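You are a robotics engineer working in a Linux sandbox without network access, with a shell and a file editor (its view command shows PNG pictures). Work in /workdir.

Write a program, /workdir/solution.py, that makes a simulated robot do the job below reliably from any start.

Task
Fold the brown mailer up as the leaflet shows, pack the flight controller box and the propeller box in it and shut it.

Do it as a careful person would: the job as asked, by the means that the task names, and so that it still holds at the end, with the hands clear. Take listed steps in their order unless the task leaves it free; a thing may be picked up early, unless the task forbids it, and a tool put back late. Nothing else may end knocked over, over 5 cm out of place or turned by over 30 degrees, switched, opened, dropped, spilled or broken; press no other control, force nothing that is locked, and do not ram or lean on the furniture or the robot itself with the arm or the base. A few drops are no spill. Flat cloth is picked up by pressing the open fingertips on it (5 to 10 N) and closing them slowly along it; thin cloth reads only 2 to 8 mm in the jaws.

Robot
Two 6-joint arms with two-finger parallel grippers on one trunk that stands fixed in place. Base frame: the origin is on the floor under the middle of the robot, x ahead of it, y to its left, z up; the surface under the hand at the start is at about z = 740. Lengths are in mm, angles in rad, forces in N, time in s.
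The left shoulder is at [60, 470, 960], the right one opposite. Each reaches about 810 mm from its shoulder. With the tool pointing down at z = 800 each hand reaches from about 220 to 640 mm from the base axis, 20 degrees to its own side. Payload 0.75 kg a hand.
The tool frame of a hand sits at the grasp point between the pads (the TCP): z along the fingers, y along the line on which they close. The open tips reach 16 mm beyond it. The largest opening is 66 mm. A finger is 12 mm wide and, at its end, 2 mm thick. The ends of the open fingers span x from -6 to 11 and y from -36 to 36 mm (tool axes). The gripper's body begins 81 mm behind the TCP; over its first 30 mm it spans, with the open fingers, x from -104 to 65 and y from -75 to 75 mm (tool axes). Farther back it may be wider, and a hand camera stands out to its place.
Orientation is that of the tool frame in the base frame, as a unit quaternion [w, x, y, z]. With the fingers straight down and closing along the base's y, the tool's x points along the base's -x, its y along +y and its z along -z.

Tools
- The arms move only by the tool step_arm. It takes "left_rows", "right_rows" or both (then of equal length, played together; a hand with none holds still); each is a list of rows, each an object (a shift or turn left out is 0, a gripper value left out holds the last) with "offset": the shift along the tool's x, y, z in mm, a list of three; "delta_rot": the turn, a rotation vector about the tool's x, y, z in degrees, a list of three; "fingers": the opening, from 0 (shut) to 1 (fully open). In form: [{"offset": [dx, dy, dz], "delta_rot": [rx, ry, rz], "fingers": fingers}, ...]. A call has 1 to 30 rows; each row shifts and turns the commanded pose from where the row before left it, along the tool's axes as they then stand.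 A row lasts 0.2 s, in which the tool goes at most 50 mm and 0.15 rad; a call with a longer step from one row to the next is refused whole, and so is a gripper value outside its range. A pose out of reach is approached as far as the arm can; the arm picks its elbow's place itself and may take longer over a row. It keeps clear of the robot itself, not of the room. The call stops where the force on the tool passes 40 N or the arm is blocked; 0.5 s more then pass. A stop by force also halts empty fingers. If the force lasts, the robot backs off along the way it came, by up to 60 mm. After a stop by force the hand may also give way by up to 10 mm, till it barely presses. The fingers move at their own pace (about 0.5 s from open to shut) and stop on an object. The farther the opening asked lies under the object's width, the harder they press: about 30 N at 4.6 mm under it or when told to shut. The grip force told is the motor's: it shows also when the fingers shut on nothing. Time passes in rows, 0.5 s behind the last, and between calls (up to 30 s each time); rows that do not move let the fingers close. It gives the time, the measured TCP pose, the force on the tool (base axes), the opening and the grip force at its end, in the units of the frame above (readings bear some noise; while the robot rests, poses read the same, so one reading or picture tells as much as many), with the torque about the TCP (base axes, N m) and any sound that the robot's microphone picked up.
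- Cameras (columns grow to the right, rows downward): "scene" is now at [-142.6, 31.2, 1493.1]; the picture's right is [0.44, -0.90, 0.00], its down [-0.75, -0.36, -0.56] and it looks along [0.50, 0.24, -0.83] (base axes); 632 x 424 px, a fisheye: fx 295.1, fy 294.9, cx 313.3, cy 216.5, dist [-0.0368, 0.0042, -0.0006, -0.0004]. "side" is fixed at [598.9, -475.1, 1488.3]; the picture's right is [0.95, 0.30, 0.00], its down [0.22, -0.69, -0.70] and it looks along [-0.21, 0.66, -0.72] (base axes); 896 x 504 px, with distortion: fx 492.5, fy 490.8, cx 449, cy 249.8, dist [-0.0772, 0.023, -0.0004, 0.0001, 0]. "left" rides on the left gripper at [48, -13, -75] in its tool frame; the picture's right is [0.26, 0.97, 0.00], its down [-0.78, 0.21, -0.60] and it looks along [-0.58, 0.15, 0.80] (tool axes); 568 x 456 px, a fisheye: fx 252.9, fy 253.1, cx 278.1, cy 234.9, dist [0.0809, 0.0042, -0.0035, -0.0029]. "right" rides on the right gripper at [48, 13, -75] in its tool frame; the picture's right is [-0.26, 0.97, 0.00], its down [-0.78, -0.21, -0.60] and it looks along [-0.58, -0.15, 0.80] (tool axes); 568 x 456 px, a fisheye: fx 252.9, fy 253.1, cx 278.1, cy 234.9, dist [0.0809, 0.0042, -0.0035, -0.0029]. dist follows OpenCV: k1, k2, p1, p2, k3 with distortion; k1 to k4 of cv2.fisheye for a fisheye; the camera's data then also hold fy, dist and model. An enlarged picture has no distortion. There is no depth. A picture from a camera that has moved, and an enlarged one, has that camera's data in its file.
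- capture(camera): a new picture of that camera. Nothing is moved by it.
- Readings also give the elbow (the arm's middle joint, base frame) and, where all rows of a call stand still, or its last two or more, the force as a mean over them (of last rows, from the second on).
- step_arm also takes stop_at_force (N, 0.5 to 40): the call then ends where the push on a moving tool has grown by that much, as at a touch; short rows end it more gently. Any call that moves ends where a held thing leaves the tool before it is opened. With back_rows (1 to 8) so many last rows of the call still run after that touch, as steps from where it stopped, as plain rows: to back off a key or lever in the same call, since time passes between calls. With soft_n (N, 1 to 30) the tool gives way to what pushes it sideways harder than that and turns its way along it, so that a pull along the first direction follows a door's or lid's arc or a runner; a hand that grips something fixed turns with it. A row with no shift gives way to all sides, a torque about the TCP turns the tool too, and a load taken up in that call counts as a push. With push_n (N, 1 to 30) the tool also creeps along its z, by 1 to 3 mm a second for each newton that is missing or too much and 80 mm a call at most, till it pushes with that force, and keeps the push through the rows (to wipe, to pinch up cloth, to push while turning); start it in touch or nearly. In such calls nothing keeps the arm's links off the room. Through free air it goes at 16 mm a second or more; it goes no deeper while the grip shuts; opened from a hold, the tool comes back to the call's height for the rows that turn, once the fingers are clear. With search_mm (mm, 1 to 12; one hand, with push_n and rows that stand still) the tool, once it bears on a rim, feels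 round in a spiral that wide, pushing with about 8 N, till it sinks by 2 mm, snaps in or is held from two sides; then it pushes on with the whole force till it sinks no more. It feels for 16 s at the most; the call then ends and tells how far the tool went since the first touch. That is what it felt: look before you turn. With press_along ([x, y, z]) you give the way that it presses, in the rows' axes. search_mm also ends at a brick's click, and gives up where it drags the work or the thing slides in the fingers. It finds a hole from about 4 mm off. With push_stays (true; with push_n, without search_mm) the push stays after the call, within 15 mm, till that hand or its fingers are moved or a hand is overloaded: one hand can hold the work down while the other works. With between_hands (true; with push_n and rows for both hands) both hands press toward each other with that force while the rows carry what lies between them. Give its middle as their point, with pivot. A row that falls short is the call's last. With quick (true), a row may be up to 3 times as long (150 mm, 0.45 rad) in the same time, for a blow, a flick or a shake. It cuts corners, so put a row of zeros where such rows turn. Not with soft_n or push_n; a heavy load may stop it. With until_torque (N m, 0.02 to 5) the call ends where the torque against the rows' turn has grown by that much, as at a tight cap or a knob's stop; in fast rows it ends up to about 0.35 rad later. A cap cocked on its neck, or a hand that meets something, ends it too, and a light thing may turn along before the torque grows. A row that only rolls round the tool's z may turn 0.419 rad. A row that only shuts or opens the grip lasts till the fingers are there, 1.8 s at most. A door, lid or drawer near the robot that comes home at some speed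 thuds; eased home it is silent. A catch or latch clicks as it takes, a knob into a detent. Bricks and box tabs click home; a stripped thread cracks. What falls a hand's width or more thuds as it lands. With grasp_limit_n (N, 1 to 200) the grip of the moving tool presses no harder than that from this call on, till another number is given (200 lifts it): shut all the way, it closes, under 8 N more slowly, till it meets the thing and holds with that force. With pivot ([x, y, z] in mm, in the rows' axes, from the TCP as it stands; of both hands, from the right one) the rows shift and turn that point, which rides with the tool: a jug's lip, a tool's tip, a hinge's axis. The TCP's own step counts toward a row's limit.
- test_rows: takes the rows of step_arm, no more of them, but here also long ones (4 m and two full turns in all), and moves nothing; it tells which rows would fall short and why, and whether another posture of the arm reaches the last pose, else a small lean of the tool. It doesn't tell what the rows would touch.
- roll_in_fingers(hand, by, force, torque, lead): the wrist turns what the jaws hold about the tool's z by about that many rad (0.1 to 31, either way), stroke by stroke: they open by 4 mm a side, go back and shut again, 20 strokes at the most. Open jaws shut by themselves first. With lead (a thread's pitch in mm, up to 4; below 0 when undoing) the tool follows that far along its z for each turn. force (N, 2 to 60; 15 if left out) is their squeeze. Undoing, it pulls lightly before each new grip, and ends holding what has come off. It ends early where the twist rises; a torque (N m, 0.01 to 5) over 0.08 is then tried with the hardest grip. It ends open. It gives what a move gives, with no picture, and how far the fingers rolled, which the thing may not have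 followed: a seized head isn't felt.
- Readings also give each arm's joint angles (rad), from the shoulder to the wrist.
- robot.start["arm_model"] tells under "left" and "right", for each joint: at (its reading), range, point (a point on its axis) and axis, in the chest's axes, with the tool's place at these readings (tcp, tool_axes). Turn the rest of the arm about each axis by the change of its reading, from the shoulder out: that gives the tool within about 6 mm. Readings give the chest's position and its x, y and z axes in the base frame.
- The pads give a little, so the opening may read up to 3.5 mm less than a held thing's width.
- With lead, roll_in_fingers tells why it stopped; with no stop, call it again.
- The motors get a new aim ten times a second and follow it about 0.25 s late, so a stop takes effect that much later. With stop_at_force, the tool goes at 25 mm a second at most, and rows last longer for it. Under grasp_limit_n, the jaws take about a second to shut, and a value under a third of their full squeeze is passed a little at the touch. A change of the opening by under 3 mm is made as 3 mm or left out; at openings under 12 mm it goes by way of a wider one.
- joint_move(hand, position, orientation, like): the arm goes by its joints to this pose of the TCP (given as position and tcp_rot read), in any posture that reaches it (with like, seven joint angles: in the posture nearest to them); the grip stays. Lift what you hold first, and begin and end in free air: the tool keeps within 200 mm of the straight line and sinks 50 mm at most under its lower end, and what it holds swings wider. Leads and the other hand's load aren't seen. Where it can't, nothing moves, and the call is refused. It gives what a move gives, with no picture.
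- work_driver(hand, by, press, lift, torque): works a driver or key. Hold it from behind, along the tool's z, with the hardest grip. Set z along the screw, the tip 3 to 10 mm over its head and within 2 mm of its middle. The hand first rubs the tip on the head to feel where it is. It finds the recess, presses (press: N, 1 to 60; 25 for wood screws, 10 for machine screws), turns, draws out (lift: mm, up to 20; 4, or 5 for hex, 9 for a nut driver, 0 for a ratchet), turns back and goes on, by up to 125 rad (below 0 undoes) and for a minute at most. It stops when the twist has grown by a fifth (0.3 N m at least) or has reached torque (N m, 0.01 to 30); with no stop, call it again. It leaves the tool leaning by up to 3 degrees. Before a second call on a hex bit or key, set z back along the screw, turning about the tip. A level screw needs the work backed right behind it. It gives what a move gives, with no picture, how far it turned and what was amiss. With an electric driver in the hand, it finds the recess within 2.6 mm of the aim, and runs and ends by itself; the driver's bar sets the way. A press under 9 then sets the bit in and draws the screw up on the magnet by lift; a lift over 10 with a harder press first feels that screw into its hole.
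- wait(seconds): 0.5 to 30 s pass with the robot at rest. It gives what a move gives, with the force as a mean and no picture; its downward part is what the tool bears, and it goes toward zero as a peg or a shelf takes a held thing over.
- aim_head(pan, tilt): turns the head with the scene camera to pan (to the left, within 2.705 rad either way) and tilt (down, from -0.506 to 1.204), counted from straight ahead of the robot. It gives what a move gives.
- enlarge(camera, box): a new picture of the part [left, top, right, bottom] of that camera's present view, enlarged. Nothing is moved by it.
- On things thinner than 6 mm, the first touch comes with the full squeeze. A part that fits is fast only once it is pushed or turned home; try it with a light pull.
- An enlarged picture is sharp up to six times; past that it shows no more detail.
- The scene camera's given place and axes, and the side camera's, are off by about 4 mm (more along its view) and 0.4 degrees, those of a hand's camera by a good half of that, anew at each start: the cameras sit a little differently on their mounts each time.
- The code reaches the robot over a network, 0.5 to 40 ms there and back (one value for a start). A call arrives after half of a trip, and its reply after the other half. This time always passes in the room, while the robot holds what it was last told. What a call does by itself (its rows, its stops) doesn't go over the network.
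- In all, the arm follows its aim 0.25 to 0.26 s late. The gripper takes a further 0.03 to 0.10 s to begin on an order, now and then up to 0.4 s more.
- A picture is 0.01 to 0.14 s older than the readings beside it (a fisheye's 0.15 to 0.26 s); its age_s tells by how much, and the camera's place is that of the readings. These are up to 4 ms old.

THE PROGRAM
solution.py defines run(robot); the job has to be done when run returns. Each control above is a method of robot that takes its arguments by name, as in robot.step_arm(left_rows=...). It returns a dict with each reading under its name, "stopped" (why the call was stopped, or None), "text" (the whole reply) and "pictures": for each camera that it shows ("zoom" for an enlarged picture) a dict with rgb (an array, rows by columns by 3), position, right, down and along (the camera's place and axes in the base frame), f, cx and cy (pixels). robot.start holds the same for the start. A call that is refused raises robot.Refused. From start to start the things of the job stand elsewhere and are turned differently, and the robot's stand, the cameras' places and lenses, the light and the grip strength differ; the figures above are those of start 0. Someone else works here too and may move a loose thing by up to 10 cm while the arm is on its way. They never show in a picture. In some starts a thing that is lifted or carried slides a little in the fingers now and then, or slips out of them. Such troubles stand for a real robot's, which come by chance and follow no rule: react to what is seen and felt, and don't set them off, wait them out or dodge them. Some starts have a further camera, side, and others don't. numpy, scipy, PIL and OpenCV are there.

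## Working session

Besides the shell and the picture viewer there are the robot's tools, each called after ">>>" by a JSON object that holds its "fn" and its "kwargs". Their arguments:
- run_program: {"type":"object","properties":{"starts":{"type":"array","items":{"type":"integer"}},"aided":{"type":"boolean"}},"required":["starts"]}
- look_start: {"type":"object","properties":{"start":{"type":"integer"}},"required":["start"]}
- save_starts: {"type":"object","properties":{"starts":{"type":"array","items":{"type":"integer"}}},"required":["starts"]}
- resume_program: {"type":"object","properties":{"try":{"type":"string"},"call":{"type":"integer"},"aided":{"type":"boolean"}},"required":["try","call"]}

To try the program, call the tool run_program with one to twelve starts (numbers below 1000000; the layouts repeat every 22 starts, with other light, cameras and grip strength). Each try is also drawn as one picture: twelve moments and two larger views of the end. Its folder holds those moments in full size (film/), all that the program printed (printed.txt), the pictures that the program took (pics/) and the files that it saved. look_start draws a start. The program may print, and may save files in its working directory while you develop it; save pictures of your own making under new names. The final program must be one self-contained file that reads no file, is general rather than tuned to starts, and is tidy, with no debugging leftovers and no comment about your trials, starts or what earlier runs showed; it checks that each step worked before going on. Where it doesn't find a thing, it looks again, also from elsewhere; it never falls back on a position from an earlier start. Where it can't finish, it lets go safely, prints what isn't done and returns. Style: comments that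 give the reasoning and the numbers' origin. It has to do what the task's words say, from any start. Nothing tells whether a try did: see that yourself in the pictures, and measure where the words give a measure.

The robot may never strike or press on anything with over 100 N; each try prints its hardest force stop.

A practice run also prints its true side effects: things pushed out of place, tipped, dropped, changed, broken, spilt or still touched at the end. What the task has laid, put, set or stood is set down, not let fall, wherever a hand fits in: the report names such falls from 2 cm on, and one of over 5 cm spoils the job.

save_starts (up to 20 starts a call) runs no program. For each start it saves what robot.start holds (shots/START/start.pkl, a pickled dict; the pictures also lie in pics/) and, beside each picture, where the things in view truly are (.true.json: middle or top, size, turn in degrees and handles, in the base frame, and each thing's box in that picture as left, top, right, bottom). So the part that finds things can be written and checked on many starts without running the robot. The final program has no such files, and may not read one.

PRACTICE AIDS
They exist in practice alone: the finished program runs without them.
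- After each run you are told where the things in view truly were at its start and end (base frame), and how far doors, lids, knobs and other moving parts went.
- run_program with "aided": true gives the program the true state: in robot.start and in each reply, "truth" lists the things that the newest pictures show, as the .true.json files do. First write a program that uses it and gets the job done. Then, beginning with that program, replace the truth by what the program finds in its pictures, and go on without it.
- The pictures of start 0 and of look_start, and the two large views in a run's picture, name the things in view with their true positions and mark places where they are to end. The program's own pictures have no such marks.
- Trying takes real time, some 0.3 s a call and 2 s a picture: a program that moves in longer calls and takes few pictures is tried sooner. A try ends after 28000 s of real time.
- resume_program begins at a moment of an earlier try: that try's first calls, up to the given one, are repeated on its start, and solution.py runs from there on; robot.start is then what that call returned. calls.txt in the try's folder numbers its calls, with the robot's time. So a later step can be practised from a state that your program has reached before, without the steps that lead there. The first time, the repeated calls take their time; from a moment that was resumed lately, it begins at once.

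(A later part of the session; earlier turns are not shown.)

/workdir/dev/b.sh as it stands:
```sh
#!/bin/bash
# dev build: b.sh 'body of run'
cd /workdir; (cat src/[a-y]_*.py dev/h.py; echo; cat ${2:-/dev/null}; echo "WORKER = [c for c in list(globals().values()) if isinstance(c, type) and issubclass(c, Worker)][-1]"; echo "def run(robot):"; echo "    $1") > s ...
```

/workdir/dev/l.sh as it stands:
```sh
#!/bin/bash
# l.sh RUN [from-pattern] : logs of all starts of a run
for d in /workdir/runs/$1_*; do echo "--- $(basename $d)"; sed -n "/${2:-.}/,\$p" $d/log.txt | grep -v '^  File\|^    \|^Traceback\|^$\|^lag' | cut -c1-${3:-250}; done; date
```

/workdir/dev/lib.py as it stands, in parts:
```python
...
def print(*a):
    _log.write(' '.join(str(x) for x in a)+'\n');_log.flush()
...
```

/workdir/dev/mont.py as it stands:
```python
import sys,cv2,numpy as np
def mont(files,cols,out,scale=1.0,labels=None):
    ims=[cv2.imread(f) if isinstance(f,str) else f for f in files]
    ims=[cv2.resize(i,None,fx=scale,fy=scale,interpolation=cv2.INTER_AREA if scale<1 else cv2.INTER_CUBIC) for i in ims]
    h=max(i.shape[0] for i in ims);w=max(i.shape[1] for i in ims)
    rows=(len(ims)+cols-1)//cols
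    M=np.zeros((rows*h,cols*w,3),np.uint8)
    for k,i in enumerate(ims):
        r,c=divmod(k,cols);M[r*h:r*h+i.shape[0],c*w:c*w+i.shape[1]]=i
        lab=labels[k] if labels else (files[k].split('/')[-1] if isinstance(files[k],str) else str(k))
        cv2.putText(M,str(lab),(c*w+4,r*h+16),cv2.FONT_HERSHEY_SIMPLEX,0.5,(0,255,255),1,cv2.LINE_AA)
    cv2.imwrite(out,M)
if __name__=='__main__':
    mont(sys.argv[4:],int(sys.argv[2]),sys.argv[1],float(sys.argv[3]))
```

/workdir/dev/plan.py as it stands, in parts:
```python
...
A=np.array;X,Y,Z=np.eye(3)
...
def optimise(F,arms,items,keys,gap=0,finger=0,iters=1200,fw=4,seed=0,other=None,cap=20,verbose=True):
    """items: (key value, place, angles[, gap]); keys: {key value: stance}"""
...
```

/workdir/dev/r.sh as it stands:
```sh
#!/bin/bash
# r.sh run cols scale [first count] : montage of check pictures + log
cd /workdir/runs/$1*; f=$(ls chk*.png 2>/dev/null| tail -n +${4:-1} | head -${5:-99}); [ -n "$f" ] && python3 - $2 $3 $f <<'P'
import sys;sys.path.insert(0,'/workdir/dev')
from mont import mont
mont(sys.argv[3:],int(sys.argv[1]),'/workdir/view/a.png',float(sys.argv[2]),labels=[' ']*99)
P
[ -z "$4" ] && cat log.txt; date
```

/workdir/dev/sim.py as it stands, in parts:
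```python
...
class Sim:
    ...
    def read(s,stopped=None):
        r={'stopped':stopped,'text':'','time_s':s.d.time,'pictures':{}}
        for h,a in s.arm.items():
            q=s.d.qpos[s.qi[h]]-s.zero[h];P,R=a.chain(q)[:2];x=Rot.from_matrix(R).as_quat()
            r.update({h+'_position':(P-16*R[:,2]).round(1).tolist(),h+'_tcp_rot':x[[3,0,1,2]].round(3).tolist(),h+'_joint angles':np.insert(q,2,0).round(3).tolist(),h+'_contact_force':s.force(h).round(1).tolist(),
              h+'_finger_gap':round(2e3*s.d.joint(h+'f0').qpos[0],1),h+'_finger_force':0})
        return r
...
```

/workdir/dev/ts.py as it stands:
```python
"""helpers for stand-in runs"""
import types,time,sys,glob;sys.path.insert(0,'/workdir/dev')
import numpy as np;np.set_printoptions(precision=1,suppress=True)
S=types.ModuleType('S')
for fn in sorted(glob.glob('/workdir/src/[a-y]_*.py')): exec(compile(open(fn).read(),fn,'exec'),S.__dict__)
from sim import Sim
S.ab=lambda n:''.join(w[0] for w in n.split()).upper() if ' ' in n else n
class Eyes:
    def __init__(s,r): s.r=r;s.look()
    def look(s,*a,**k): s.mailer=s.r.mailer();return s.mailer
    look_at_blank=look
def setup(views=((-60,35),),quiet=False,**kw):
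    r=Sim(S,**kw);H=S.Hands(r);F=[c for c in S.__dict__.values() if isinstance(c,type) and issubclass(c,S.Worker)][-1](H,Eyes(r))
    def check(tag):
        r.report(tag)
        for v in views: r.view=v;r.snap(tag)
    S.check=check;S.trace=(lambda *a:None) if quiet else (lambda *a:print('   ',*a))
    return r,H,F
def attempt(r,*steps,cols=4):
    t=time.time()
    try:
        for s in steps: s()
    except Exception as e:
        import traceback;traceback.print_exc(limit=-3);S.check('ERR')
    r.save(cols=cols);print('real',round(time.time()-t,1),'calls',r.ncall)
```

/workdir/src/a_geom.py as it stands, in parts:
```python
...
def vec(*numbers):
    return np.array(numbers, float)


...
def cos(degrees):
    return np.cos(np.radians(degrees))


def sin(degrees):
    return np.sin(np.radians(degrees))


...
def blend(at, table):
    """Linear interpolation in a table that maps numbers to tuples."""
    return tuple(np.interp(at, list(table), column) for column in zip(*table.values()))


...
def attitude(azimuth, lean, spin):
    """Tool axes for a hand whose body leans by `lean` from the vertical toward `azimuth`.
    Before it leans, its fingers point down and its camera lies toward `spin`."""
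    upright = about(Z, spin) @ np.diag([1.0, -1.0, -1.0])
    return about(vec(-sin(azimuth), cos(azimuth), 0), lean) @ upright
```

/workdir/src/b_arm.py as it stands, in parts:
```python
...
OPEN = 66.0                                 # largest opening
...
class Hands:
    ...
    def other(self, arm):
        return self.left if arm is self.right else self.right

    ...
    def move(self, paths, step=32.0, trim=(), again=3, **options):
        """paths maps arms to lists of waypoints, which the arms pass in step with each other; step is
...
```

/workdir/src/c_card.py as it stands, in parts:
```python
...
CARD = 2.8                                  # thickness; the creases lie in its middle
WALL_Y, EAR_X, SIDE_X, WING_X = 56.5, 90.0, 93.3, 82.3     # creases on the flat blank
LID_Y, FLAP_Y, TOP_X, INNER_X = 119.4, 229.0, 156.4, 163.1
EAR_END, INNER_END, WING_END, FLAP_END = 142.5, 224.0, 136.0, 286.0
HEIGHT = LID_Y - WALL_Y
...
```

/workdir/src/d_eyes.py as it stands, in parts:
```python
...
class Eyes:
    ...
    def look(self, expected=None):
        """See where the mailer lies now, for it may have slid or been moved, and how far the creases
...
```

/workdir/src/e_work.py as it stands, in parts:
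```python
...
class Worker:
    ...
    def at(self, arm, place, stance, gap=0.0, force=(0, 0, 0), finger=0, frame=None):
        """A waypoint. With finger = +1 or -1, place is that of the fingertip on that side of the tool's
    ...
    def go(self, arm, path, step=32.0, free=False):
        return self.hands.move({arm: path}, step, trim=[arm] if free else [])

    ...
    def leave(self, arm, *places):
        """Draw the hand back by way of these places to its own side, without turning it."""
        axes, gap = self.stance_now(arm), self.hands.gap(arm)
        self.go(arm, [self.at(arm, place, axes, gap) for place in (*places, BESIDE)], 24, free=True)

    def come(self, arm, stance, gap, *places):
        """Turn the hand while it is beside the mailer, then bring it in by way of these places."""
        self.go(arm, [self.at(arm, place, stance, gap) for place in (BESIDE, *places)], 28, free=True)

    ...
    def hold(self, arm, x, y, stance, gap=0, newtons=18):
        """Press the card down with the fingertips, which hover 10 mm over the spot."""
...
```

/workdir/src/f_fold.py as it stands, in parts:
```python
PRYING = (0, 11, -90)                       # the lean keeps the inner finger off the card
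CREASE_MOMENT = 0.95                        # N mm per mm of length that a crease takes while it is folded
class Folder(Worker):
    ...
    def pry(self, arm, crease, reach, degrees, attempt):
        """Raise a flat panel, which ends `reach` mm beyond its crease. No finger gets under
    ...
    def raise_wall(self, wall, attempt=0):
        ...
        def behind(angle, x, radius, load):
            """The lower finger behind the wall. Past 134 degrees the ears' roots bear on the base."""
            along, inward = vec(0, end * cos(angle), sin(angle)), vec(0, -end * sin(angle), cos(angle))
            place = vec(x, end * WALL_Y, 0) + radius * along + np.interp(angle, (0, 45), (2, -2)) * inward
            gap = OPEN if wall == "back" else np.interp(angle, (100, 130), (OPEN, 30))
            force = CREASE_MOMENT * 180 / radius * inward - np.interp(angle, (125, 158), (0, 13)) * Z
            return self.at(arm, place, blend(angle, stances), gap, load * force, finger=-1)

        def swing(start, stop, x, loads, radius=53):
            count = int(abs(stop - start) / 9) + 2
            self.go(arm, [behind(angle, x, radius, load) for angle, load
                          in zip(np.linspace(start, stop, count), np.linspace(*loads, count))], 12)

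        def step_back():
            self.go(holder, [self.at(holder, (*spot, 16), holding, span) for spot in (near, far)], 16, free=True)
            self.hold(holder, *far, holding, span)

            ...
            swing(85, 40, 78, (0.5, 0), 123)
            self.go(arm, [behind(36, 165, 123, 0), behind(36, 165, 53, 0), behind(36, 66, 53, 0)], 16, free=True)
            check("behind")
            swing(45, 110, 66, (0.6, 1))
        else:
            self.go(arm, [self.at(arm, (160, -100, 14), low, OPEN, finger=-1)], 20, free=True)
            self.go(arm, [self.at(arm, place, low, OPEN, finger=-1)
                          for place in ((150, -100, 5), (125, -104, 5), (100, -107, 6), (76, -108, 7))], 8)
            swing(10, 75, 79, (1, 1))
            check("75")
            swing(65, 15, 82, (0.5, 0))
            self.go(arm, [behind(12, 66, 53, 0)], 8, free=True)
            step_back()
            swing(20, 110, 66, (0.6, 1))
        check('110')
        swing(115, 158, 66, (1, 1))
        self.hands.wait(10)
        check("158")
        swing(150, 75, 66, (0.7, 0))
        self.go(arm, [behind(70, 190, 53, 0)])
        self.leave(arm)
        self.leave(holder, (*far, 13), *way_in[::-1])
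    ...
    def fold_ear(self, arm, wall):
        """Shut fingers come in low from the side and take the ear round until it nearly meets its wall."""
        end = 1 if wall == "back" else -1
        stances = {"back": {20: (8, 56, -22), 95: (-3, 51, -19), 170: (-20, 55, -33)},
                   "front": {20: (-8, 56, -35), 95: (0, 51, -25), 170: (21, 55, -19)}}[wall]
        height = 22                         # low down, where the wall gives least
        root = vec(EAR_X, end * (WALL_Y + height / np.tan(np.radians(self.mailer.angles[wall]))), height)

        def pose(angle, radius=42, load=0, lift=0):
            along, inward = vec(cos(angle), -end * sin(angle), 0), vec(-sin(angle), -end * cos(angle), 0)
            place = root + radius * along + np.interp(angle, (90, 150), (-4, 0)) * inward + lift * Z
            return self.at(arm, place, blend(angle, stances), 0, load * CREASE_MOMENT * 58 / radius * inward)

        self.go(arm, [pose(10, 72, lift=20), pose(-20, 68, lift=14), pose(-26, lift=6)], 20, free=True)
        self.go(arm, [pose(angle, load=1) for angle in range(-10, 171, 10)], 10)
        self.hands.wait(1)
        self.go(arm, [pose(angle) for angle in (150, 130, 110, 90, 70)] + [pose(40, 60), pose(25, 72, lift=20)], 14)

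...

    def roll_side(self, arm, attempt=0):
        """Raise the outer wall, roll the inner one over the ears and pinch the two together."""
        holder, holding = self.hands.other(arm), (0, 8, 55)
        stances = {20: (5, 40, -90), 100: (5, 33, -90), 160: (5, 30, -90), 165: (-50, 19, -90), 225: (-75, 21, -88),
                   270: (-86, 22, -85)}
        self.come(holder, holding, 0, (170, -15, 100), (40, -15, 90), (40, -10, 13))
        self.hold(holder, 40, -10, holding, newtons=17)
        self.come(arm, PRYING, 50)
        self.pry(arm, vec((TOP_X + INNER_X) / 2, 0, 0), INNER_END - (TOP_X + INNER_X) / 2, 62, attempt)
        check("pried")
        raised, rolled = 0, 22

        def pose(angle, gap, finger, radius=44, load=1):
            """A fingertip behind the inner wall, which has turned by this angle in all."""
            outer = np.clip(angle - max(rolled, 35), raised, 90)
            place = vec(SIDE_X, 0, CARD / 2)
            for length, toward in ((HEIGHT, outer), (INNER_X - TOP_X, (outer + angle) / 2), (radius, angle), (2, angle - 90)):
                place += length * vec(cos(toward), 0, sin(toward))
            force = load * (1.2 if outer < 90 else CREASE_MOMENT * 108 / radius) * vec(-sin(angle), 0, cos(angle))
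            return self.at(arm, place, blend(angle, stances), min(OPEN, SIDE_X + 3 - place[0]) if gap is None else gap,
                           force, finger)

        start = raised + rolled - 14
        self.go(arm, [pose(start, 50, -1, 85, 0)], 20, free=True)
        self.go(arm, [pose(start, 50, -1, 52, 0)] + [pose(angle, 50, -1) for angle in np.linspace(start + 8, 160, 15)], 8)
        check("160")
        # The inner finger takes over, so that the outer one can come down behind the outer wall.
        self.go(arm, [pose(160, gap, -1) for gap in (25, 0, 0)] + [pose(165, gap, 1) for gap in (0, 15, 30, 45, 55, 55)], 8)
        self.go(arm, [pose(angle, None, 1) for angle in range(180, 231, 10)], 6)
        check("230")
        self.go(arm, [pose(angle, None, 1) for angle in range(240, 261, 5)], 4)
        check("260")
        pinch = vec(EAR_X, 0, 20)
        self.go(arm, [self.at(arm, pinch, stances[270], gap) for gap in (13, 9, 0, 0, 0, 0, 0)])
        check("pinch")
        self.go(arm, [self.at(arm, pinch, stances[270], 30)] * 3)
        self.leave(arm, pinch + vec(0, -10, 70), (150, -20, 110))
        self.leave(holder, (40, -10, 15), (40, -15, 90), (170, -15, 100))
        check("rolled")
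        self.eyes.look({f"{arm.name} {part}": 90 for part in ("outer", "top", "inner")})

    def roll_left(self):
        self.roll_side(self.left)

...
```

View /workdir/view/a.png

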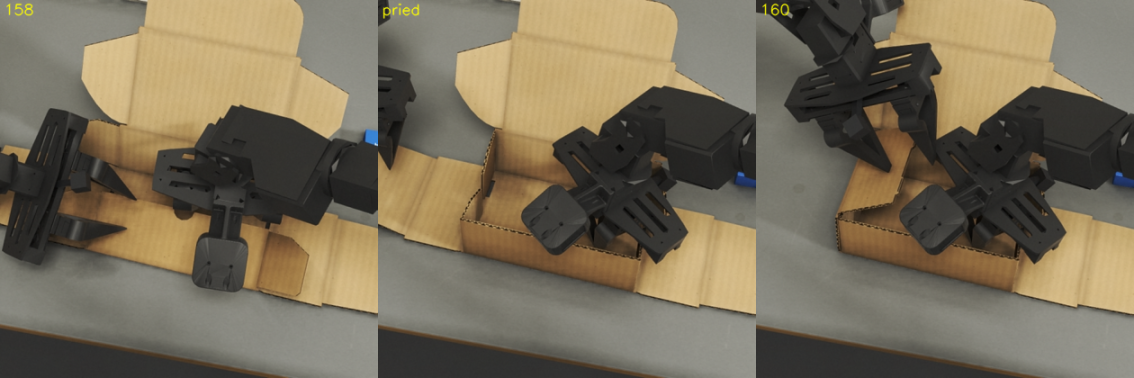

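```bash
cd /workdir/dev && cat > p8.py <<'E'
from plan import *
r,H,F=setup(pose=(374,82,-92))
L,R=H.left,H.right
def state(s):
    o=np.clip(s-35,45,90);ph=s-o
    a={'back':86,'front':87,'lid':-10}
    for sd in('left','right'):
        a|={f'{sd} outer':o,f'{sd} top':ph/2,f'{sd} inner':ph/2,f'{sd} wing':20}
        for e in('front','back'): a[f'{sd} {e} ear']=92
    return a
def contact(s,rho=44):
    o=np.clip(s-35,0,90);d=lambda a:A([S.cos(a),0,S.sin(a)])
    return A([93.3,0,1.4])+63*d(o)+6.7*d((o+s)/2)+rho*d(s)+2*d(s-90)
st={65:(8,50,-90),110:(8,42,-90),150:(5,32,-90),180:(-15,20,-90),210:(-55,17,-90),240:(-80,20,-88),270:(-86,22,-85)}
items=[]
for s in (70,90,110,130,150,165,180,195,210,225,240,255,266):
    p=contact(s);ax=S.attitude(*S.blend(s,st));g=min(66,(96.8-p[0])/-ax[0,1]) if s>140 else 66
    items.append((s,p,state(max(s,85)),g));print(s,np.round(p),round(g),np.round(p-g*ax[:,1]))
optimise(F,[L,R],items,st,finger=1,iters=1,other=((40,-10,3),(0,8,55)))
E
timeout 550 python3 p8.py
```

```text
70 [166.   0.  84.] 66 [210.  -3.  34.]
90 [133.   0. 103.] 66 [180.  -3.  57.]
110 [ 96.   0. 111.] 66 [146.  -2.  67.]
130 [ 64.   0. 106.] 66 [117.  -1.  66.]
150 [53.  0. 94.] 52 [97. -1. 67.]
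165 [47.  0. 83.] 55 [97.  0. 59.]
180 [45.  0. 71.] 55 [97.  1. 53.]
195 [45.  0. 59.] 54 [97.  1. 45.]
210 [48.  0. 47.] 49 [97.  1. 39.]
225 [55.  0. 37.] 43 [97.  1. 32.]
240 [63.  0. 29.] 34 [97.  1. 27.]
255 [73.  0. 23.] 24 [97.  2. 23.]
266 [82.  0. 21.] 15 [97.  1. 21.]
cost 3.43 {65: (8, 50, -90), 110: (8, 42, -90), 150: (5, 32, -90), 180: (-15, 20, -90), 210: (-55, 17, -90), 240: (-80, 20, -88), 270: (-86, 22, -85)}
   70 [166   0  84] [  8  49 -90] | l jm0.89 b55 f32 q3 1.1 q5 -0.8 | r jm0.64 b39 f31 q3 1.4 q5 -0.6
   90 [133   0 103] [  8  46 -90] | l jm0.83 b62 f7 q3 1.1 q5 -0.6 | r jm0.58 b62 f7 q3 1.2 q5 -0.3
   110 [ 96   0 111] [  8  42 -90] | l jm0.76 b46 f11 q3 1.0 q5 -0.4 | r jm0.55 b46 f11 q3 1.1 q5 -0.0
   130 [ 64   0 106] [  6  37 -90] | l jm0.67 b31 f13 q3 0.9 q5 -0.3 | r jm0.54 b31 f13 q3 0.8 q5 0.2
   150 [53  0 94] [  5  32 -90] | l jm0.61 b19 f14 q3 0.8 q5 -0.1 | r jm0.56 b19 f14 q3 0.6 q5 0.5
   165 [47  0 83] [ -5  26 -90] | l jm0.48 b17 f10 q3 0.7 q5 0.1 | r jm0.55 b17 f10 q3 0.4 q5 0.7
   180 [45  0 71] [-15  20 -90] | l jm0.44 b12 f8 q3 0.4 q5 0.3 | r jm0.62 b12 f7 q3 0.2 q5 0.9
   195 [45  0 59] [-35  18 -90] | l jm0.34 b5 f7 q3 0.2 q5 0.6 | r jm0.61 b5 f9 q3 -0.0 q5 1.1
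   210 [48  0 47] [-55  17 -90] | l jm0.35 b2 f7 q3 -0.1 q5 0.9 | r jm0.69 b2 f6 q3 -0.2 q5 1.2
   225 [55  0 37] [-68  18 -89] | l jm0.32 b9 f6 q3 -0.3 q5 1.0 | r jm0.70 b9 f6 q3 -0.3 q5 1.3
   240 [63  0 29] [-80  20 -88] | l jm0.35 b11 f5 q3 -0.5 q5 1.2 | r jm0.75 b11 f5 q3 -0.4 q5 1.3
   255 [73  0 23] [-83  21 -86] | l jm0.34 b11 f6 q3 -0.6 q5 1.3 | r jm0.75 b11 f5 q3 -0.4 q5 1.3
   266 [82  0 21] [-85  22 -85] | l jm0.33 b12 f4 q3 -0.6 q5 1.3 | r jm0.74 b12 f4 q3 -0.4 q5 1.3
```

```bash
cd /workdir && python3 - <<'E'
p='src/f_fold.py';s=open(p).read()
i=s.index('    def roll_side');j=s.index('    def roll_left')
s=s[:i]+'''    def roll_side(self, arm, attempt=0):
        """Raise the outer wall, roll the inner one over the ears and pinch the two together."""
        holder, holding = self.hands.other(arm), (0, 8, 55)
        stances = {65: (8, 50, -90), 110: (8, 45, -90), 150: (3, 35, -90), 180: (-25, 21, -90), 210: (-66, 21, -89),
                   240: (-82, 22, -88), 270: (-86, 22, -85)}
        self.come(holder, holding, 0, (170, -15, 100), (40, -15, 90), (40, -10, 13))
        self.hold(holder, 40, -10, holding, newtons=17)
        self.come(arm, PRYING, 50)
        self.pry(arm, vec((TOP_X + INNER_X) / 2, 0, 0), INNER_END - (TOP_X + INNER_X) / 2, 62, attempt)
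        check("pried")

        def pose(angle, finger, radius=42, load=1):
            """A fingertip behind the inner wall, which has turned by this angle in all."""
            outer, stance = np.clip(angle - 35, 0, 90), blend(angle, stances)
            place = vec(SIDE_X, 0, CARD / 2)
            for length, toward in ((HEIGHT, outer), (INNER_X - TOP_X, (outer + angle) / 2), (radius, angle), (2, angle - 90)):
                place += length * vec(cos(toward), 0, sin(toward))
            force = load * (1.2 if outer < 90 else CREASE_MOMENT * 108 / radius) * vec(-sin(angle), 0, cos(angle))
            behind_wall = (place[0] - SIDE_X - np.interp(angle, (150, 180), (16, 3))) / attitude(*stance)[0, 1]
            return self.at(arm, place, stance, OPEN if angle < 150 else min(OPEN, behind_wall), force, finger)

        # The outer finger slips under the pried wall and lifts the whole side.
        self.go(arm, [pose(8, -1, 85, 0)], 20, free=True)
        self.go(arm, [pose(8, -1, 52, 0)] + [pose(angle, -1) for angle in range(16, 127, 10)], 9)
        check("126")
        self.go(arm, [pose(angle, -1, 42, 0) for angle in (105, 85, 65, 48)] + [pose(40, -1, 95, 0)], 16)
        # Now the inner finger rolls it, while the outer one keeps the outer wall from springing back.
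        self.go(arm, [self.at(arm, (x, 0, z), stances[65], OPEN, finger=1) for x, z in ((235, 130), (235, 80), (200, 78))], 20, free=True)
        check("back")
        self.go(arm, [pose(angle, 1) for angle in range(70, 181, 10)], 10)
        check("180")
        self.go(arm, [pose(angle, 1) for angle in range(190, 231, 10)], 6)
        check("230")
        self.go(arm, [pose(angle, 1) for angle in range(240, 261, 5)], 4)
        check("260")
        pinch = vec(EAR_X, 0, 20)
        self.go(arm, [self.at(arm, pinch, stances[270], gap) for gap in (13, 9, 0, 0, 0, 0, 0)])
        check("pinch")
        self.go(arm, [self.at(arm, pinch, stances[270], 30)] * 3)
        self.leave(arm, pinch + vec(0, -10, 70), (150, -20, 110))
        self.leave(holder, (40, -10, 15), (40, -15, 90), (170, -15, 100))
        check("rolled")
        self.eyes.look({f"{arm.name} {part}": 90 for part in ("outer", "top", "inner")})

'''+s[j:]
s=s.replace('''            swing(10, 75, 79, (1, 1))
            check("75")
            swing(65, 15, 82, (0.5, 0))
            self.go(arm, [behind(12, 66, 53, 0)], 8, free=True)
            step_back()
''','''            swing(10, 80, 79, (1, 1))
            check("75")
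            swing(70, 20, 82, (0.5, 0))
            # The pried ear would dig into the card beside the base like a pawl, so it is bent back flat.
            self.go(arm, [behind(*spot, 0) for spot in ((15, 170, 53), (80, 170, 42), (80, 130, 42))], 16, free=True)
            self.go(arm, [behind(angle, 130, 38, -0.4) for angle in (60, 45, 30, 15, 6, 6)], 8)
            check("flat")
            self.go(arm, [behind(*spot, 0) for spot in ((35, 140, 40), (35, 170, 45), (8, 170, 53))], 16, free=True)
            self.go(arm, [behind(8, 110, 53, 0), behind(12, 66, 53, 0)], 10, free=True)
            check("under")
            step_back()
''')
s=s.replace("[pose(10, 72, lift=20), pose(-20, 68, lift=14), pose(-26, lift=6)], 20, free=True)","[pose(10, 72, lift=20), pose(-25, 72, lift=14), pose(-48, 66, lift=8), pose(-48, lift=6)], 20, free=True)")
s=s.replace("for angle in range(-10, 171, 10)], 10)","for angle in range(-30, 171, 10)], 10)")
open(p,'w').write(s)
E
dev/b.sh "Dev(robot,900,'/workdir/runs/041_start7/st_fold_ears.pkl').do('roll_left','roll_right')"
```

```text
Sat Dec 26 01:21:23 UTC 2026
```

>>> {"fn": "resume_program", "kwargs": {"try": "041_start7", "call": 160, "aided": true}}

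```text
start 7: the program ran to its end; ended at 471 s after 62 calls; force stops 0; side effects: none; picture: runs/042_start7/film.png
truly, at the start (base frame, mm): brown mailer middle [339.0, 153.0, 741.0], turned -92.0 degrees; flight controller box middle [507.0, -133.0, 749.0], turned 0.0 degrees; brown mailer inside top [343.0, 153.0, 743.0], turned -92.0 degrees; propeller box middle [360.0, 479.0, 749.0], turned 1.0 degrees; brown mailer right wall top middle [333.0, -7.0, 741.0], turned to 0.0 degrees (shut 90.0, open 0.0); brown mailer right inner wall middle [331.0, -41.0, 741.0], turned to 0.0 degrees (shut 90.0, open 0.0); brown mailer right outer wall middle [334.0, 28.0, 741.0], turned to -0.0 degrees (shut 90.0, open 0.0); brown mailer left inner wall middle [347.0, 347.0, 741.0], turned to 0.0 degrees (shut 90.0, open 0.0); brown mailer right back ear middle [421.0, 35.0, 741.0], turned to 0.0 degrees (shut 90.0, open 0.0); brown mailer left wall top middle [346.0, 313.0, 741.0], turned to 0.0 degrees (shut 90.0, open 0.0); brown mailer right front ear middle [248.0, 42.0, 741.0], turned to -0.0 degrees (shut 90.0, open 0.0); brown mailer left outer wall middle [344.0, 278.0, 741.0], turned to -0.0 degrees (shut 90.0, open 0.0); brown mailer left back ear middle [431.0, 264.0, 741.0], turned to 0.0 degrees (shut 90.0, open 0.0); brown mailer right lid wing middle [510.0, 41.0, 741.0], turned to 0.0 degrees (shut 90.0, open 0.0); brown mailer left front ear middle [257.0, 272.0, 741.0], turned to -0.0 degrees (shut 90.0, open 0.0); brown mailer back wall middle [427.0, 150.0, 741.0], turned to -0.0 degrees (shut 90.0, open 0.0)
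truly, at the end (base frame, mm): brown mailer middle [374.0, 80.0, 741.0], turned -95.0 degrees; flight controller box middle [507.0, -133.0, 749.0], turned 0.0 degrees; brown mailer inside top [378.0, 80.0, 743.0], turned -95.0 degrees; propeller box middle [360.0, 479.0, 749.0], turned 1.0 degrees; brown mailer left inner wall middle [385.0, 213.0, 817.0], turned to 32.8 degrees (shut 90.0, open 0.0); brown mailer left wall top middle [386.0, 223.0, 784.0], turned to 38.8 degrees (shut 90.0, open 0.0); brown mailer right wall top middle [363.0, -53.0, 794.0], turned to 36.4 degrees (shut 90.0, open 0.0); brown mailer right inner wall middle [365.0, -27.0, 814.0], turned to 60.6 degrees (shut 90.0, open 0.0); small white pack middle [378.0, -243.0, 749.0], turned -86.0 degrees; brown mailer left lid wing middle [466.0, 177.0, 857.0], turned to 17.9 degrees (shut 90.0, open 0.0); brown mailer left outer wall middle [384.0, 198.0, 761.0], turned to 38.8 degrees (shut 90.0, open 0.0); small blue pack middle [298.0, -243.0, 749.0], turned -88.0 degrees; brown mailer right lid wing middle [454.0, -32.0, 854.0], turned to 1.3 degrees (shut 90.0, open 0.0); brown mailer right outer wall middle [365.0, -33.0, 766.0], turned to 50.3 degrees (shut 90.0, open 0.0); brown mailer left front ear middle [349.0, 173.0, 772.0], turned to 89.3 degrees (shut 90.0, open 0.0); brown mailer left back ear middle [418.0, 168.0, 775.0], turned to 87.8 degrees (shut 90.0, open 0.0)
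truly, parts that move: brown mailer right wall top turns from 90 (shut) to 0 (open) degrees: 0 at the start, 0 to 69.6 on the way, 36.4 at the end; brown mailer right inner wall turns from 90 (shut) to 0 (open) degrees: 0 at the start, 0 to 112.9 on the way, 60.6 at the end; brown mailer right outer wall turns from 90 (shut) to 0 (open) degrees: -0 at the start, -0.1 to 90.5 on the way, 50.3 at the end; brown mailer left inner wall turns from 90 (shut) to 0 (open) degrees: 0 at the start, -0.1 to 82.2 on the way, 32.8 at the end; brown mailer right back ear turns from 90 (shut) to 0 (open) degrees: 0 at the start, -12.3 to 167.4 on the way, 87.7 at the end; brown mailer left wall top turns from 90 (shut) to 0 (open) degrees: 0 at the start, 0 to 90.1 on the way, 38.8 at the end; brown mailer right front ear turns from 90 (shut) to 0 (open) degrees: -0 at the start, -34.6 to 172 on the way, 89.4 at the end; brown mailer left outer wall turns from 90 (shut) to 0 (open) degrees: -0 at the start, -3.9 to 90.5 on the way, 38.8 at the end
```

```bash
cd /workdir && dev/l.sh 042; dev/r.sh 042 4 0.75 1 16
```

```text
--- 042_start7
hold [ 41.4 -13.1   2.3]
edge 0.23 [-2.  -1.7  0.3]
[pried] M[376.0, 73.0, 741.0] y-94.0 t0 RFE=95 LI=8 front=89 RBE=73 LT=8 back=83 LFE=94 LBE=92 lid=-17  | l [214  1 41] e[0 0 0] F[-1 1 1] g50 | r [ 42 -13  2] e[0 0 0] F[-2 2 19] g0
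[126] M[376.0, 73.0, 741.0] y-94.0 t0 LI=16 RFE=95 front=88 RBE=73 LT=18 back=83 LW=18 lid=-17 LO=90 LFE=94 LBE=92  | l [ 43 -0 127] e[-1 -1 0] F[ 3 -4 2] g66 | r [ 42 -13  2] e[0 0 0] F[-1 2 19] g0
[back] M[376.0, 73.0, 741.0] y-94.0 t0 RFE=95 front=88 RBE=73 LI=10 back=83 LT=10 LO=42 LFE=94 LBE=92 lid=-17  | l [222 -2 53] e[0 0 0] F[1 1 2] g66 | r [ 42 -13  2] e[ 0 -0 0] F[-1 1 18] g0
[180] M[376.0, 73.0, 741.0] y-94.0 t0 LT=64 LI=25 LO=90 RFE=95 LFE=94 LBE=92 front=88 RBE=73 back=83 LW=18  | l [74 2 61] e[ 3 1 -1] F[ 4 -3 3] g52 | r [ 42 -13  2] e[ 0 -0 0] F[-2 1 20] g0
[230] M[376.0, 73.0, 741.0] y-94.0 t0 LI=53 LT=90 LO=88 LFE=91 LBE=89 RFE=95 front=88 RBE=73 back=84 LW=18  | l [80 5 36] e[3 4 1] F[ 2 -2 4] g38 | r [ 42 -13  2] e[ 0 -0 0] F[-1 2 20] g0
[260] M[376.0, 73.0, 741.0] y-94.0 t0 LI=74 LO=89 LT=90 LFE=90 LBE=89 RFE=95 front=88 RBE=73 back=84 LW=18  | l [84 4 28] e[-3 4 4] F[-5 -2 10] g21 | r [ 42 -13  2] e[ 0 0 -0] F[-2 1 18] g0
[pinch] M[376.0, 73.0, 741.0] y-94.0 t0 LI=77 LO=89 LT=88 LFE=89 LBE=89 RFE=95 front=88 RBE=73 back=84 LW=18  | l [84 4 28] e[-6 4 8] F[-0 -1 13] g20 | r [ 42 -13  2] e[ 0 0 -0] F[-2 2 19] g0
  SHORT call 187 ["left hand out of reach, approached as far as the arm can: row 1 (row 1: the arm can't take that pose from this posture; short by 0.0 mm and 0.052 rad)"]
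[rolled] M[375.0, 72.0, 741.0] y-94.0 t0 LT=50 LI=44 LW=18 LO=50 RBE=73 LFE=89  | l [239 -6 115] e[ 0 -0 0] F[-1 2 -0] g30 | r [233  1 120] e[0 0 0] F[-4 2 -1] g0
look 0.72 [373.2  77.8] -93.93 front=87 back=86 lid=-20 LFE=93 LBE=91 LO=49 LT=59 LI=33 LW=18 RFE=95 RBE=73
== stage roll_left call 191 t408 real 88
hold [ 42.1 -12.7   3.9]
edge -0.55 [-0.9 -3.2 -0.2]
[pried] M[376.0, 72.0, 741.0] y-94.0 t0 LFE=89 RI=7 front=88 LBE=88 LO=43 RT=9 LI=49 back=83 LT=54  | l [ 43 -13  4] e[ 1 -0 -0] F[-2 0 20] g0 | r [215  0 41] e[0 0 0] F[-2 1 1] g50
[126] M[376.0, 72.0, 741.0] y-94.0 t0 RI=14 LFE=89 front=88 LBE=88 LO=43 RT=19 LI=49 back=79 LT=54 lid=-17 RO=89  | l [ 43 -13  4] e[ 1 -0 -0] F[-3 0 20] g0 | r [ 45  3 127] e[ 1 2 -1] F[ 5 -3 -0] g66
[back] M[376.0, 72.0, 741.0] y-94.0 t0 LFE=89 front=88 LBE=88 LO=43 RI=9 LI=49 back=79 RT=11 LT=54 RO=43  | l [ 43 -13  4] e[ 1 -0 -0] F[-3 -0 19] g0 | r [224 -1 54] e[0 0 0] F[ 1 -3 2] g66
[180] M[376.0, 73.0, 741.0] y-94.0 t0 RT=62 RI=25 RO=90 LFE=89 RFE=95 RBE=94 front=88 LBE=88 LO=43 LI=49 back=80 LT=54  | l [ 43 -13  4] e[ 1 -0 -0] F[-1 0 20] g0 | r [72 3 61] e[ 1 2 -1] F[ 6 -3 3] g53
[230] M[376.0, 73.0, 741.0] y-94.0 t0 RT=70 RI=72 RO=90 RFE=95 RBE=94 LFE=89 front=88 LBE=88 LO=43 LI=49 back=80 LT=54  | l [ 43 -13  4] e[ 1 -0 -0] F[-2 1 19] g0 | r [78 4 36] e[1 3 2] F[ 4 -2 4] g38
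[260] M[376.0, 73.0, 741.0] y-94.0 t0 RI=104 RO=89 RT=66 RFE=90 RBE=89 LFE=89 front=88 LBE=88 LO=43 LI=49 back=81 LT=54  | l [ 43 -13  4] e[ 1 -0 -0] F[-2 -0 21] g0 | r [86 5 25] e[-1 4 2] F[-4 1 3] g19
[pinch] M[376.0, 73.0, 741.0] y-94.0 t0 RI=113 RO=90 RT=67 RFE=90 RBE=90 LFE=89 front=88 LBE=88 LO=43 LI=49 back=82 LT=54  | l [ 43 -13  4] e[ 1 -0 -0] F[-2 0 20] g0 | r [89 5 24] e[-1 5 4] F[1 1 8] g9
[rolled] M[374.0, 80.0, 741.0] y-95.0 t0 LI=33 LT=39 RT=36 RI=61 LW=18 LO=39 RO=50 LFE=89 LBE=88  | l [235 -2 117] e[0 0 0] F[-2 4 -2] g0 | r [235  2 120] e[ 1 -0 0] F[-3 2 -1] g30
look 0.61 [371.6  85.9] -94.65 front=87 back=84 lid=-20 LFE=90 LBE=90 LO=40 LT=63 LI=39 LW=17 RFE=99 RBE=73 RO=50 RT=42 RI=53
== stage roll_right call 222 t471 real 190
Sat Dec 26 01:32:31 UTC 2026
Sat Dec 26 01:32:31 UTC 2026
```

View /workdir/view/a.png

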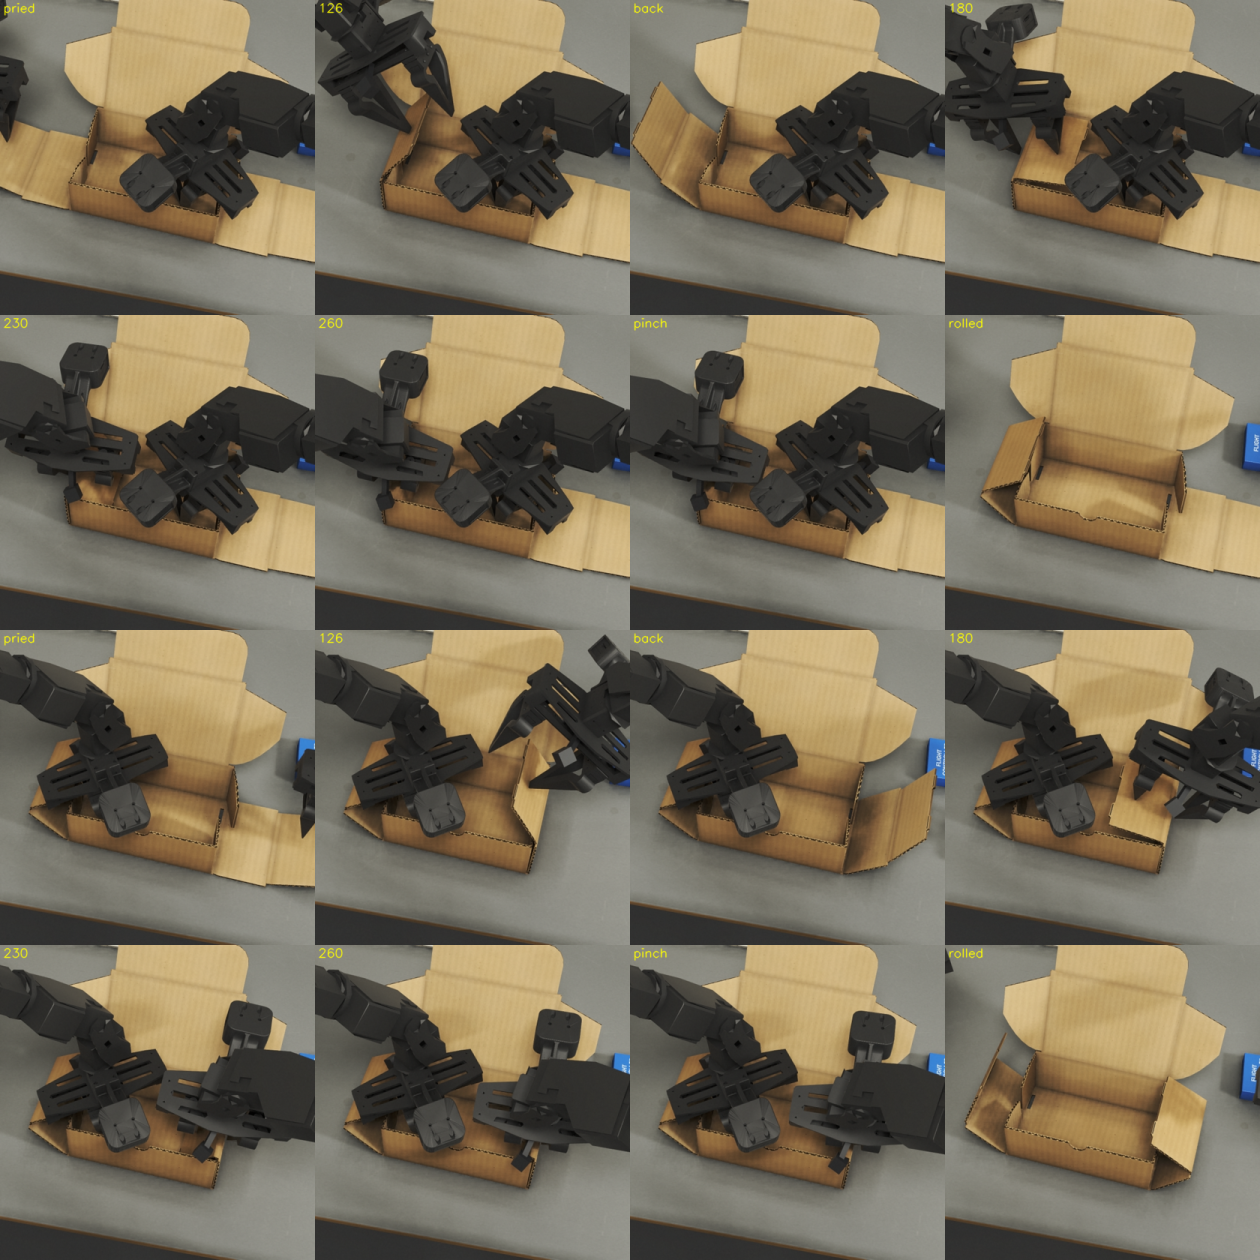

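```bash
cd /workdir && python3 - <<'E'
p='src/f_fold.py';s=open(p).read()
i=s.index('        self.go(arm, [pose(angle, 1) for angle in range(190, 231, 10)], 6)');j=s.index('        self.leave(holder, (40, -10, 15)')
s=s[:i]+'''        self.go(arm, [pose(angle, 1, np.interp(angle, (180, 230), (42, 50))) for angle in range(190, 231, 10)], 6)
        check("230")
        self.go(arm, [pose(angle, 1, np.interp(angle, (230, 265), (50, 35))) for angle in range(235, 266, 5)], 3)
        check("265")

        def pinch(height, gap, push=0):
            return self.at(arm, (EAR_X, 0, height), stances[270], gap, -push * Z)

        self.hands.move({arm: [pinch(33, 0)] * 6}, grasp_limit_n=8)
        check("pinch")
        self.go(arm, [pinch(28, 0, 12), pinch(16, 0, 14)], 3)
        check("down")
        self.hands.move({arm: [pinch(16, 0, 14)] * 3}, grasp_limit_n=30)
        check("firm")
        self.go(arm, [pinch(20, 0), pinch(20, 30), pinch(20, 30), pinch(20, 30)])
        check("open")
        self.leave(arm, (EAR_X, -10, 90), (150, -20, 110))
'''+s[j:]
s=s.replace('''        check("pried")

        def pose(angle, finger''','''
        def pose(angle, finger''').replace('        check("126")\n','').replace('        check("back")\n','').replace('        check("180")\n','')
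open(p,'w').write(s)
E
dev/b.sh "Dev(robot,900,'/workdir/runs/041_start7/st_fold_ears.pkl').do('roll_left','roll_right')"
```

```text
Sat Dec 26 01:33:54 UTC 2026
```

>>> {"fn": "resume_program", "kwargs": {"try": "041_start7", "call": 160, "aided": true}}

```text
start 7: the program ran to its end; ended at 480 s after 66 calls; force stops 0; side effects: none; picture: runs/043_start7/film.png
truly, at the start (base frame, mm): brown mailer middle [339.0, 153.0, 741.0], turned -92.0 degrees; flight controller box middle [507.0, -133.0, 749.0], turned 0.0 degrees; brown mailer inside top [343.0, 153.0, 743.0], turned -92.0 degrees; propeller box middle [360.0, 479.0, 749.0], turned 1.0 degrees; brown mailer right wall top middle [333.0, -7.0, 741.0], turned to 0.0 degrees (shut 90.0, open 0.0); brown mailer right inner wall middle [331.0, -41.0, 741.0], turned to 0.0 degrees (shut 90.0, open 0.0); brown mailer right outer wall middle [334.0, 28.0, 741.0], turned to -0.0 degrees (shut 90.0, open 0.0); brown mailer left inner wall middle [347.0, 347.0, 741.0], turned to 0.0 degrees (shut 90.0, open 0.0); brown mailer right back ear middle [421.0, 35.0, 741.0], turned to 0.0 degrees (shut 90.0, open 0.0); brown mailer left wall top middle [346.0, 313.0, 741.0], turned to 0.0 degrees (shut 90.0, open 0.0); brown mailer right front ear middle [248.0, 42.0, 741.0], turned to -0.0 degrees (shut 90.0, open 0.0); brown mailer left outer wall middle [344.0, 278.0, 741.0], turned to -0.0 degrees (shut 90.0, open 0.0); brown mailer left back ear middle [431.0, 264.0, 741.0], turned to 0.0 degrees (shut 90.0, open 0.0); brown mailer right lid wing middle [510.0, 41.0, 741.0], turned to 0.0 degrees (shut 90.0, open 0.0); brown mailer left front ear middle [257.0, 272.0, 741.0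], turned to -0.0 degrees (shut 90.0, open 0.0); brown mailer back wall middle [427.0, 150.0, 741.0], turned to -0.0 degrees (shut 90.0, open 0.0)
truly, at the end (base frame, mm): brown mailer middle [373.0, 73.0, 741.0], turned -94.0 degrees; flight controller box middle [507.0, -133.0, 749.0], turned 0.0 degrees; brown mailer inside top [377.0, 73.0, 743.0], turned -94.0 degrees; propeller box middle [360.0, 479.0, 749.0], turned 1.0 degrees; brown mailer left lid wing middle [452.0, 172.0, 859.0], turned to 17.9 degrees (shut 90.0, open 0.0); small white pack middle [378.0, -243.0, 749.0], turned -86.0 degrees; brown mailer right lid wing middle [443.0, -38.0, 857.0], turned to 1.3 degrees (shut 90.0, open 0.0); small blue pack middle [298.0, -243.0, 749.0], turned -88.0 degrees; brown mailer left wall top middle [380.0, 163.0, 805.0], turned to 79.5 degrees (shut 90.0, open 0.0); brown mailer right wall top middle [366.0, -17.0, 806.0], turned to 69.5 degrees (shut 90.0, open 0.0); brown mailer left outer wall middle [380.0, 166.0, 773.0], turned to 89.6 degrees (shut 90.0, open 0.0); brown mailer right outer wall middle [366.0, -20.0, 773.0], turned to 89.8 degrees (shut 90.0, open 0.0); brown mailer left inner wall middle [379.0, 159.0, 775.0], turned to 99.7 degrees (shut 90.0, open 0.0); brown mailer left front ear middle [347.0, 165.0, 772.0], turned to 89.5 degrees (shut 90.0, open 0.0); brown mailer left back ear middle [413.0, 161.0, 773.0], turned to 89.5 degrees (shut 90.0, open 0.0); brown mailer right inner wall middle [367.0, -13.0, 776.0], turned to 108.8 degrees (shut 90.0, open 0.0)
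truly, parts that move: brown mailer right wall top turns from 90 (shut) to 0 (open) degrees: 0 at the start, 0 to 97.9 on the way, 69.5 at the end; brown mailer right inner wall turns from 90 (shut) to 0 (open) degrees: 0 at the start, 0 to 108.9 on the way, 108.8 at the end; brown mailer right outer wall turns from 90 (shut) to 0 (open) degrees: -0 at the start, -0 to 90.4 on the way, 89.8 at the end; brown mailer left inner wall turns from 90 (shut) to 0 (open) degrees: 0 at the start, -0.1 to 109.5 on the way, 99.7 at the end; brown mailer right back ear turns from 90 (shut) to 0 (open) degrees: 0 at the start, 0 to 90.1 on the way, 89.5 at the end; brown mailer left wall top turns from 90 (shut) to 0 (open) degrees: 0 at the start, 0 to 89.3 on the way, 79.5 at the end; brown mailer right front ear turns from 90 (shut) to 0 (open) degrees: -0 at the start, -0 to 94.8 on the way, 89.5 at the end; brown mailer left outer wall turns from 90 (shut) to 0 (open) degrees: -0 at the start, -0 to 90.5 on the way, 89.6 at the end
```

```bash
cd /workdir && dev/l.sh 043; dev/r.sh 043 5 0.6 1 16
```

```text
--- 043_start7
hold [ 41.4 -12.9   2.2]
edge 0.44 [-1.8 -2.   0. ]
[230] M[376.0, 73.0, 741.0] y-94.0 t0 LI=54 LO=89 LT=89 LFE=94 LBE=89 RFE=95 front=88 RBE=73 back=84 LW=18  | l [78 5 29] e[3 4 1] F[ 2 -2 4] g43 | r [ 42 -13  2] e[ 0 -0 -0] F[-2 2 18] g0
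  STOP call 179 stopped in row 7 (left hand): the held thing left the tool; the commanded pose is now the measured one
[265] M[376.0, 73.0, 741.0] y-94.0 t0 LI=110 LO=90 LT=69 LFE=90 LBE=90 RFE=95 front=88 RBE=73 back=84 LW=18  | l [91 2 29] e[ 2 2 -1] F[-5 2 -4] g15 | r [ 42 -14  2] e[ 1 -1 0] F[-3 1 11] g0
[pinch] M[375.0, 73.0, 742.0] y-94.0 t0 LI=108 LO=90 LT=72 LFE=90 LBE=90 RFE=95 front=88 RBE=73 back=84 LW=18  | l [89 2 33] e[-1 2 -0] F[ 0 0 -1] g9 | r [ 42 -14  2] e[ 1 -1 0] F[-2 0 14] g0
  SOUND call 185 ['heard: click, click']
[down] M[375.0, 73.0, 741.0] y-94.0 t0 LI=100 LO=90 LFE=90 LT=80 LBE=90 RFE=95 front=88 RBE=73 back=87 LW=18  | l [89 3 22] e[-1 3 6] F[ 2 1 17] g10 | r [ 42 -14  2] e[ 1 -1 0] F[-2 -1 13] g0
[firm] M[375.0, 73.0, 741.0] y-94.0 t0 LI=100 LO=90 LFE=90 LT=80 LBE=90 RFE=95 front=88 RBE=73 back=87 LW=18  | l [89 3 22] e[-1 3 6] F[ 3 1 18] g9 | r [ 42 -14  2] e[ 1 -1 0] F[-2 0 12] g0
[open] M[375.0, 73.0, 741.0] y-94.0 t0 LI=100 LO=90 LT=80 LFE=90 LBE=90 RFE=95 front=88 RBE=73 back=88 LW=18  | l [86 4 25] e[-4 4 5] F[ 1 0 -3] g30 | r [ 42 -14  2] e[ 1 -1 0] F[-2 1 13] g0
[rolled] M[374.0, 72.0, 741.0] y-94.0 t0 LW=18 LT=80 LO=90 RBE=73 LI=100 LFE=90  | l [233  1 122] e[ 0 -1 -0] F[-3 3 -2] g30 | r [232  3 128] e[0 0 0] F[-3 3 -1] g0
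look 0.73 [372.3  77.7] -93.75 front=86 back=90 lid=-20 LFE=95 LBE=92 LO=89 LT=132 LI=89 LW=18 RFE=96 RBE=73
== stage roll_left call 194 t414 real 98
hold [ 41.4 -12.8   3.9]
edge -0.34 [-2.3 -7.6 -0.2]
[230] M[375.0, 74.0, 741.0] y-93.0 t0 RI=46 RO=89 RT=98 RFE=90 RBE=90 LI=100 LFE=90 LO=90 front=88 LT=80 LBE=90 back=87  | l [ 42 -12  4] e[ 1 1 -0] F[-2 1 19] g0 | r [77 3 27] e[ 2 2 -1] F[ 5 -2 3] g43
[265] M[374.0, 73.0, 742.0] y-94.0 t0 RI=98 RO=89 RT=74 RFE=89 RBE=89 LI=100 LFE=90 LO=90 front=88 LT=80 LBE=90 back=87  | l [ 41 -13  4] e[-0 -0 -0] F[-4 1 18] g0 | r [86 0 28] e[-3 -0 -2] F[-13  4 -6] g15
[pinch] M[373.0, 73.0, 742.0] y-94.0 t0 RI=104 RO=90 RT=71 RFE=90 RBE=90 LI=100 LFE=90 LO=90 front=88 LT=80 LBE=90 back=87  | l [ 41 -13  4] e[-1 -1 -0] F[-1 -0 20] g0 | r [87 -2 30] e[-3 -2 -3] F[-4 1 -7] g13
[down] M[373.0, 73.0, 741.0] y-94.0 t0 RI=104 RO=90 RFE=90 RT=71 RBE=90 LI=100 LFE=90 LO=90 front=88 LT=80 LBE=90 back=87  | l [ 41 -13  3] e[-1 -1 -0] F[-3 2 19] g0 | r [87 -3 17] e[-3 -3 1] F[-5 2 15] g14
[firm] M[373.0, 73.0, 741.0] y-94.0 t0 RO=90 RI=107 RFE=90 RT=73 RBE=90 LI=100 LFE=90 LO=90 front=88 LT=80 LBE=90 back=87  | l [ 41 -13  3] e[-1 -1 -0] F[-2 -0 20] g0 | r [89 -3 15] e[-1 -3 -1] F[-2 0 15] g9
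[open] M[373.0, 73.0, 741.0] y-94.0 t0 RI=109 RO=90 RFE=90 RT=70 RBE=90 LI=100 LFE=90 LO=90 front=88 LT=80 LBE=90 back=87  | l [ 41 -13  4] e[-1 -1 -0] F[-2 0 19] g0 | r [88 -1 20] e[-2 -1 0] F[-2 0 -3] g30
[rolled] M[373.0, 73.0, 741.0] y-94.0 t0 LW=18 LT=80 RT=70 LO=90 RO=90 LI=100 LFE=90 LBE=90 RI=109  | l [233 -1 118] e[0 0 0] F[-1 3 -1] g0 | r [235 -1 120] e[ 1 -0 0] F[-3 1 -2] g30
look 0.56 [370.5  79. ] -94.2 front=87 back=89 lid=-20 LFE=96 LBE=92 LO=90 LT=135 LI=89 LW=17 RFE=93 RBE=75 RO=90 RT=115 RI=71
== stage roll_right call 226 t480 real 211
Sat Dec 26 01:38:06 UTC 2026
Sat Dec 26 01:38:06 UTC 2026
```

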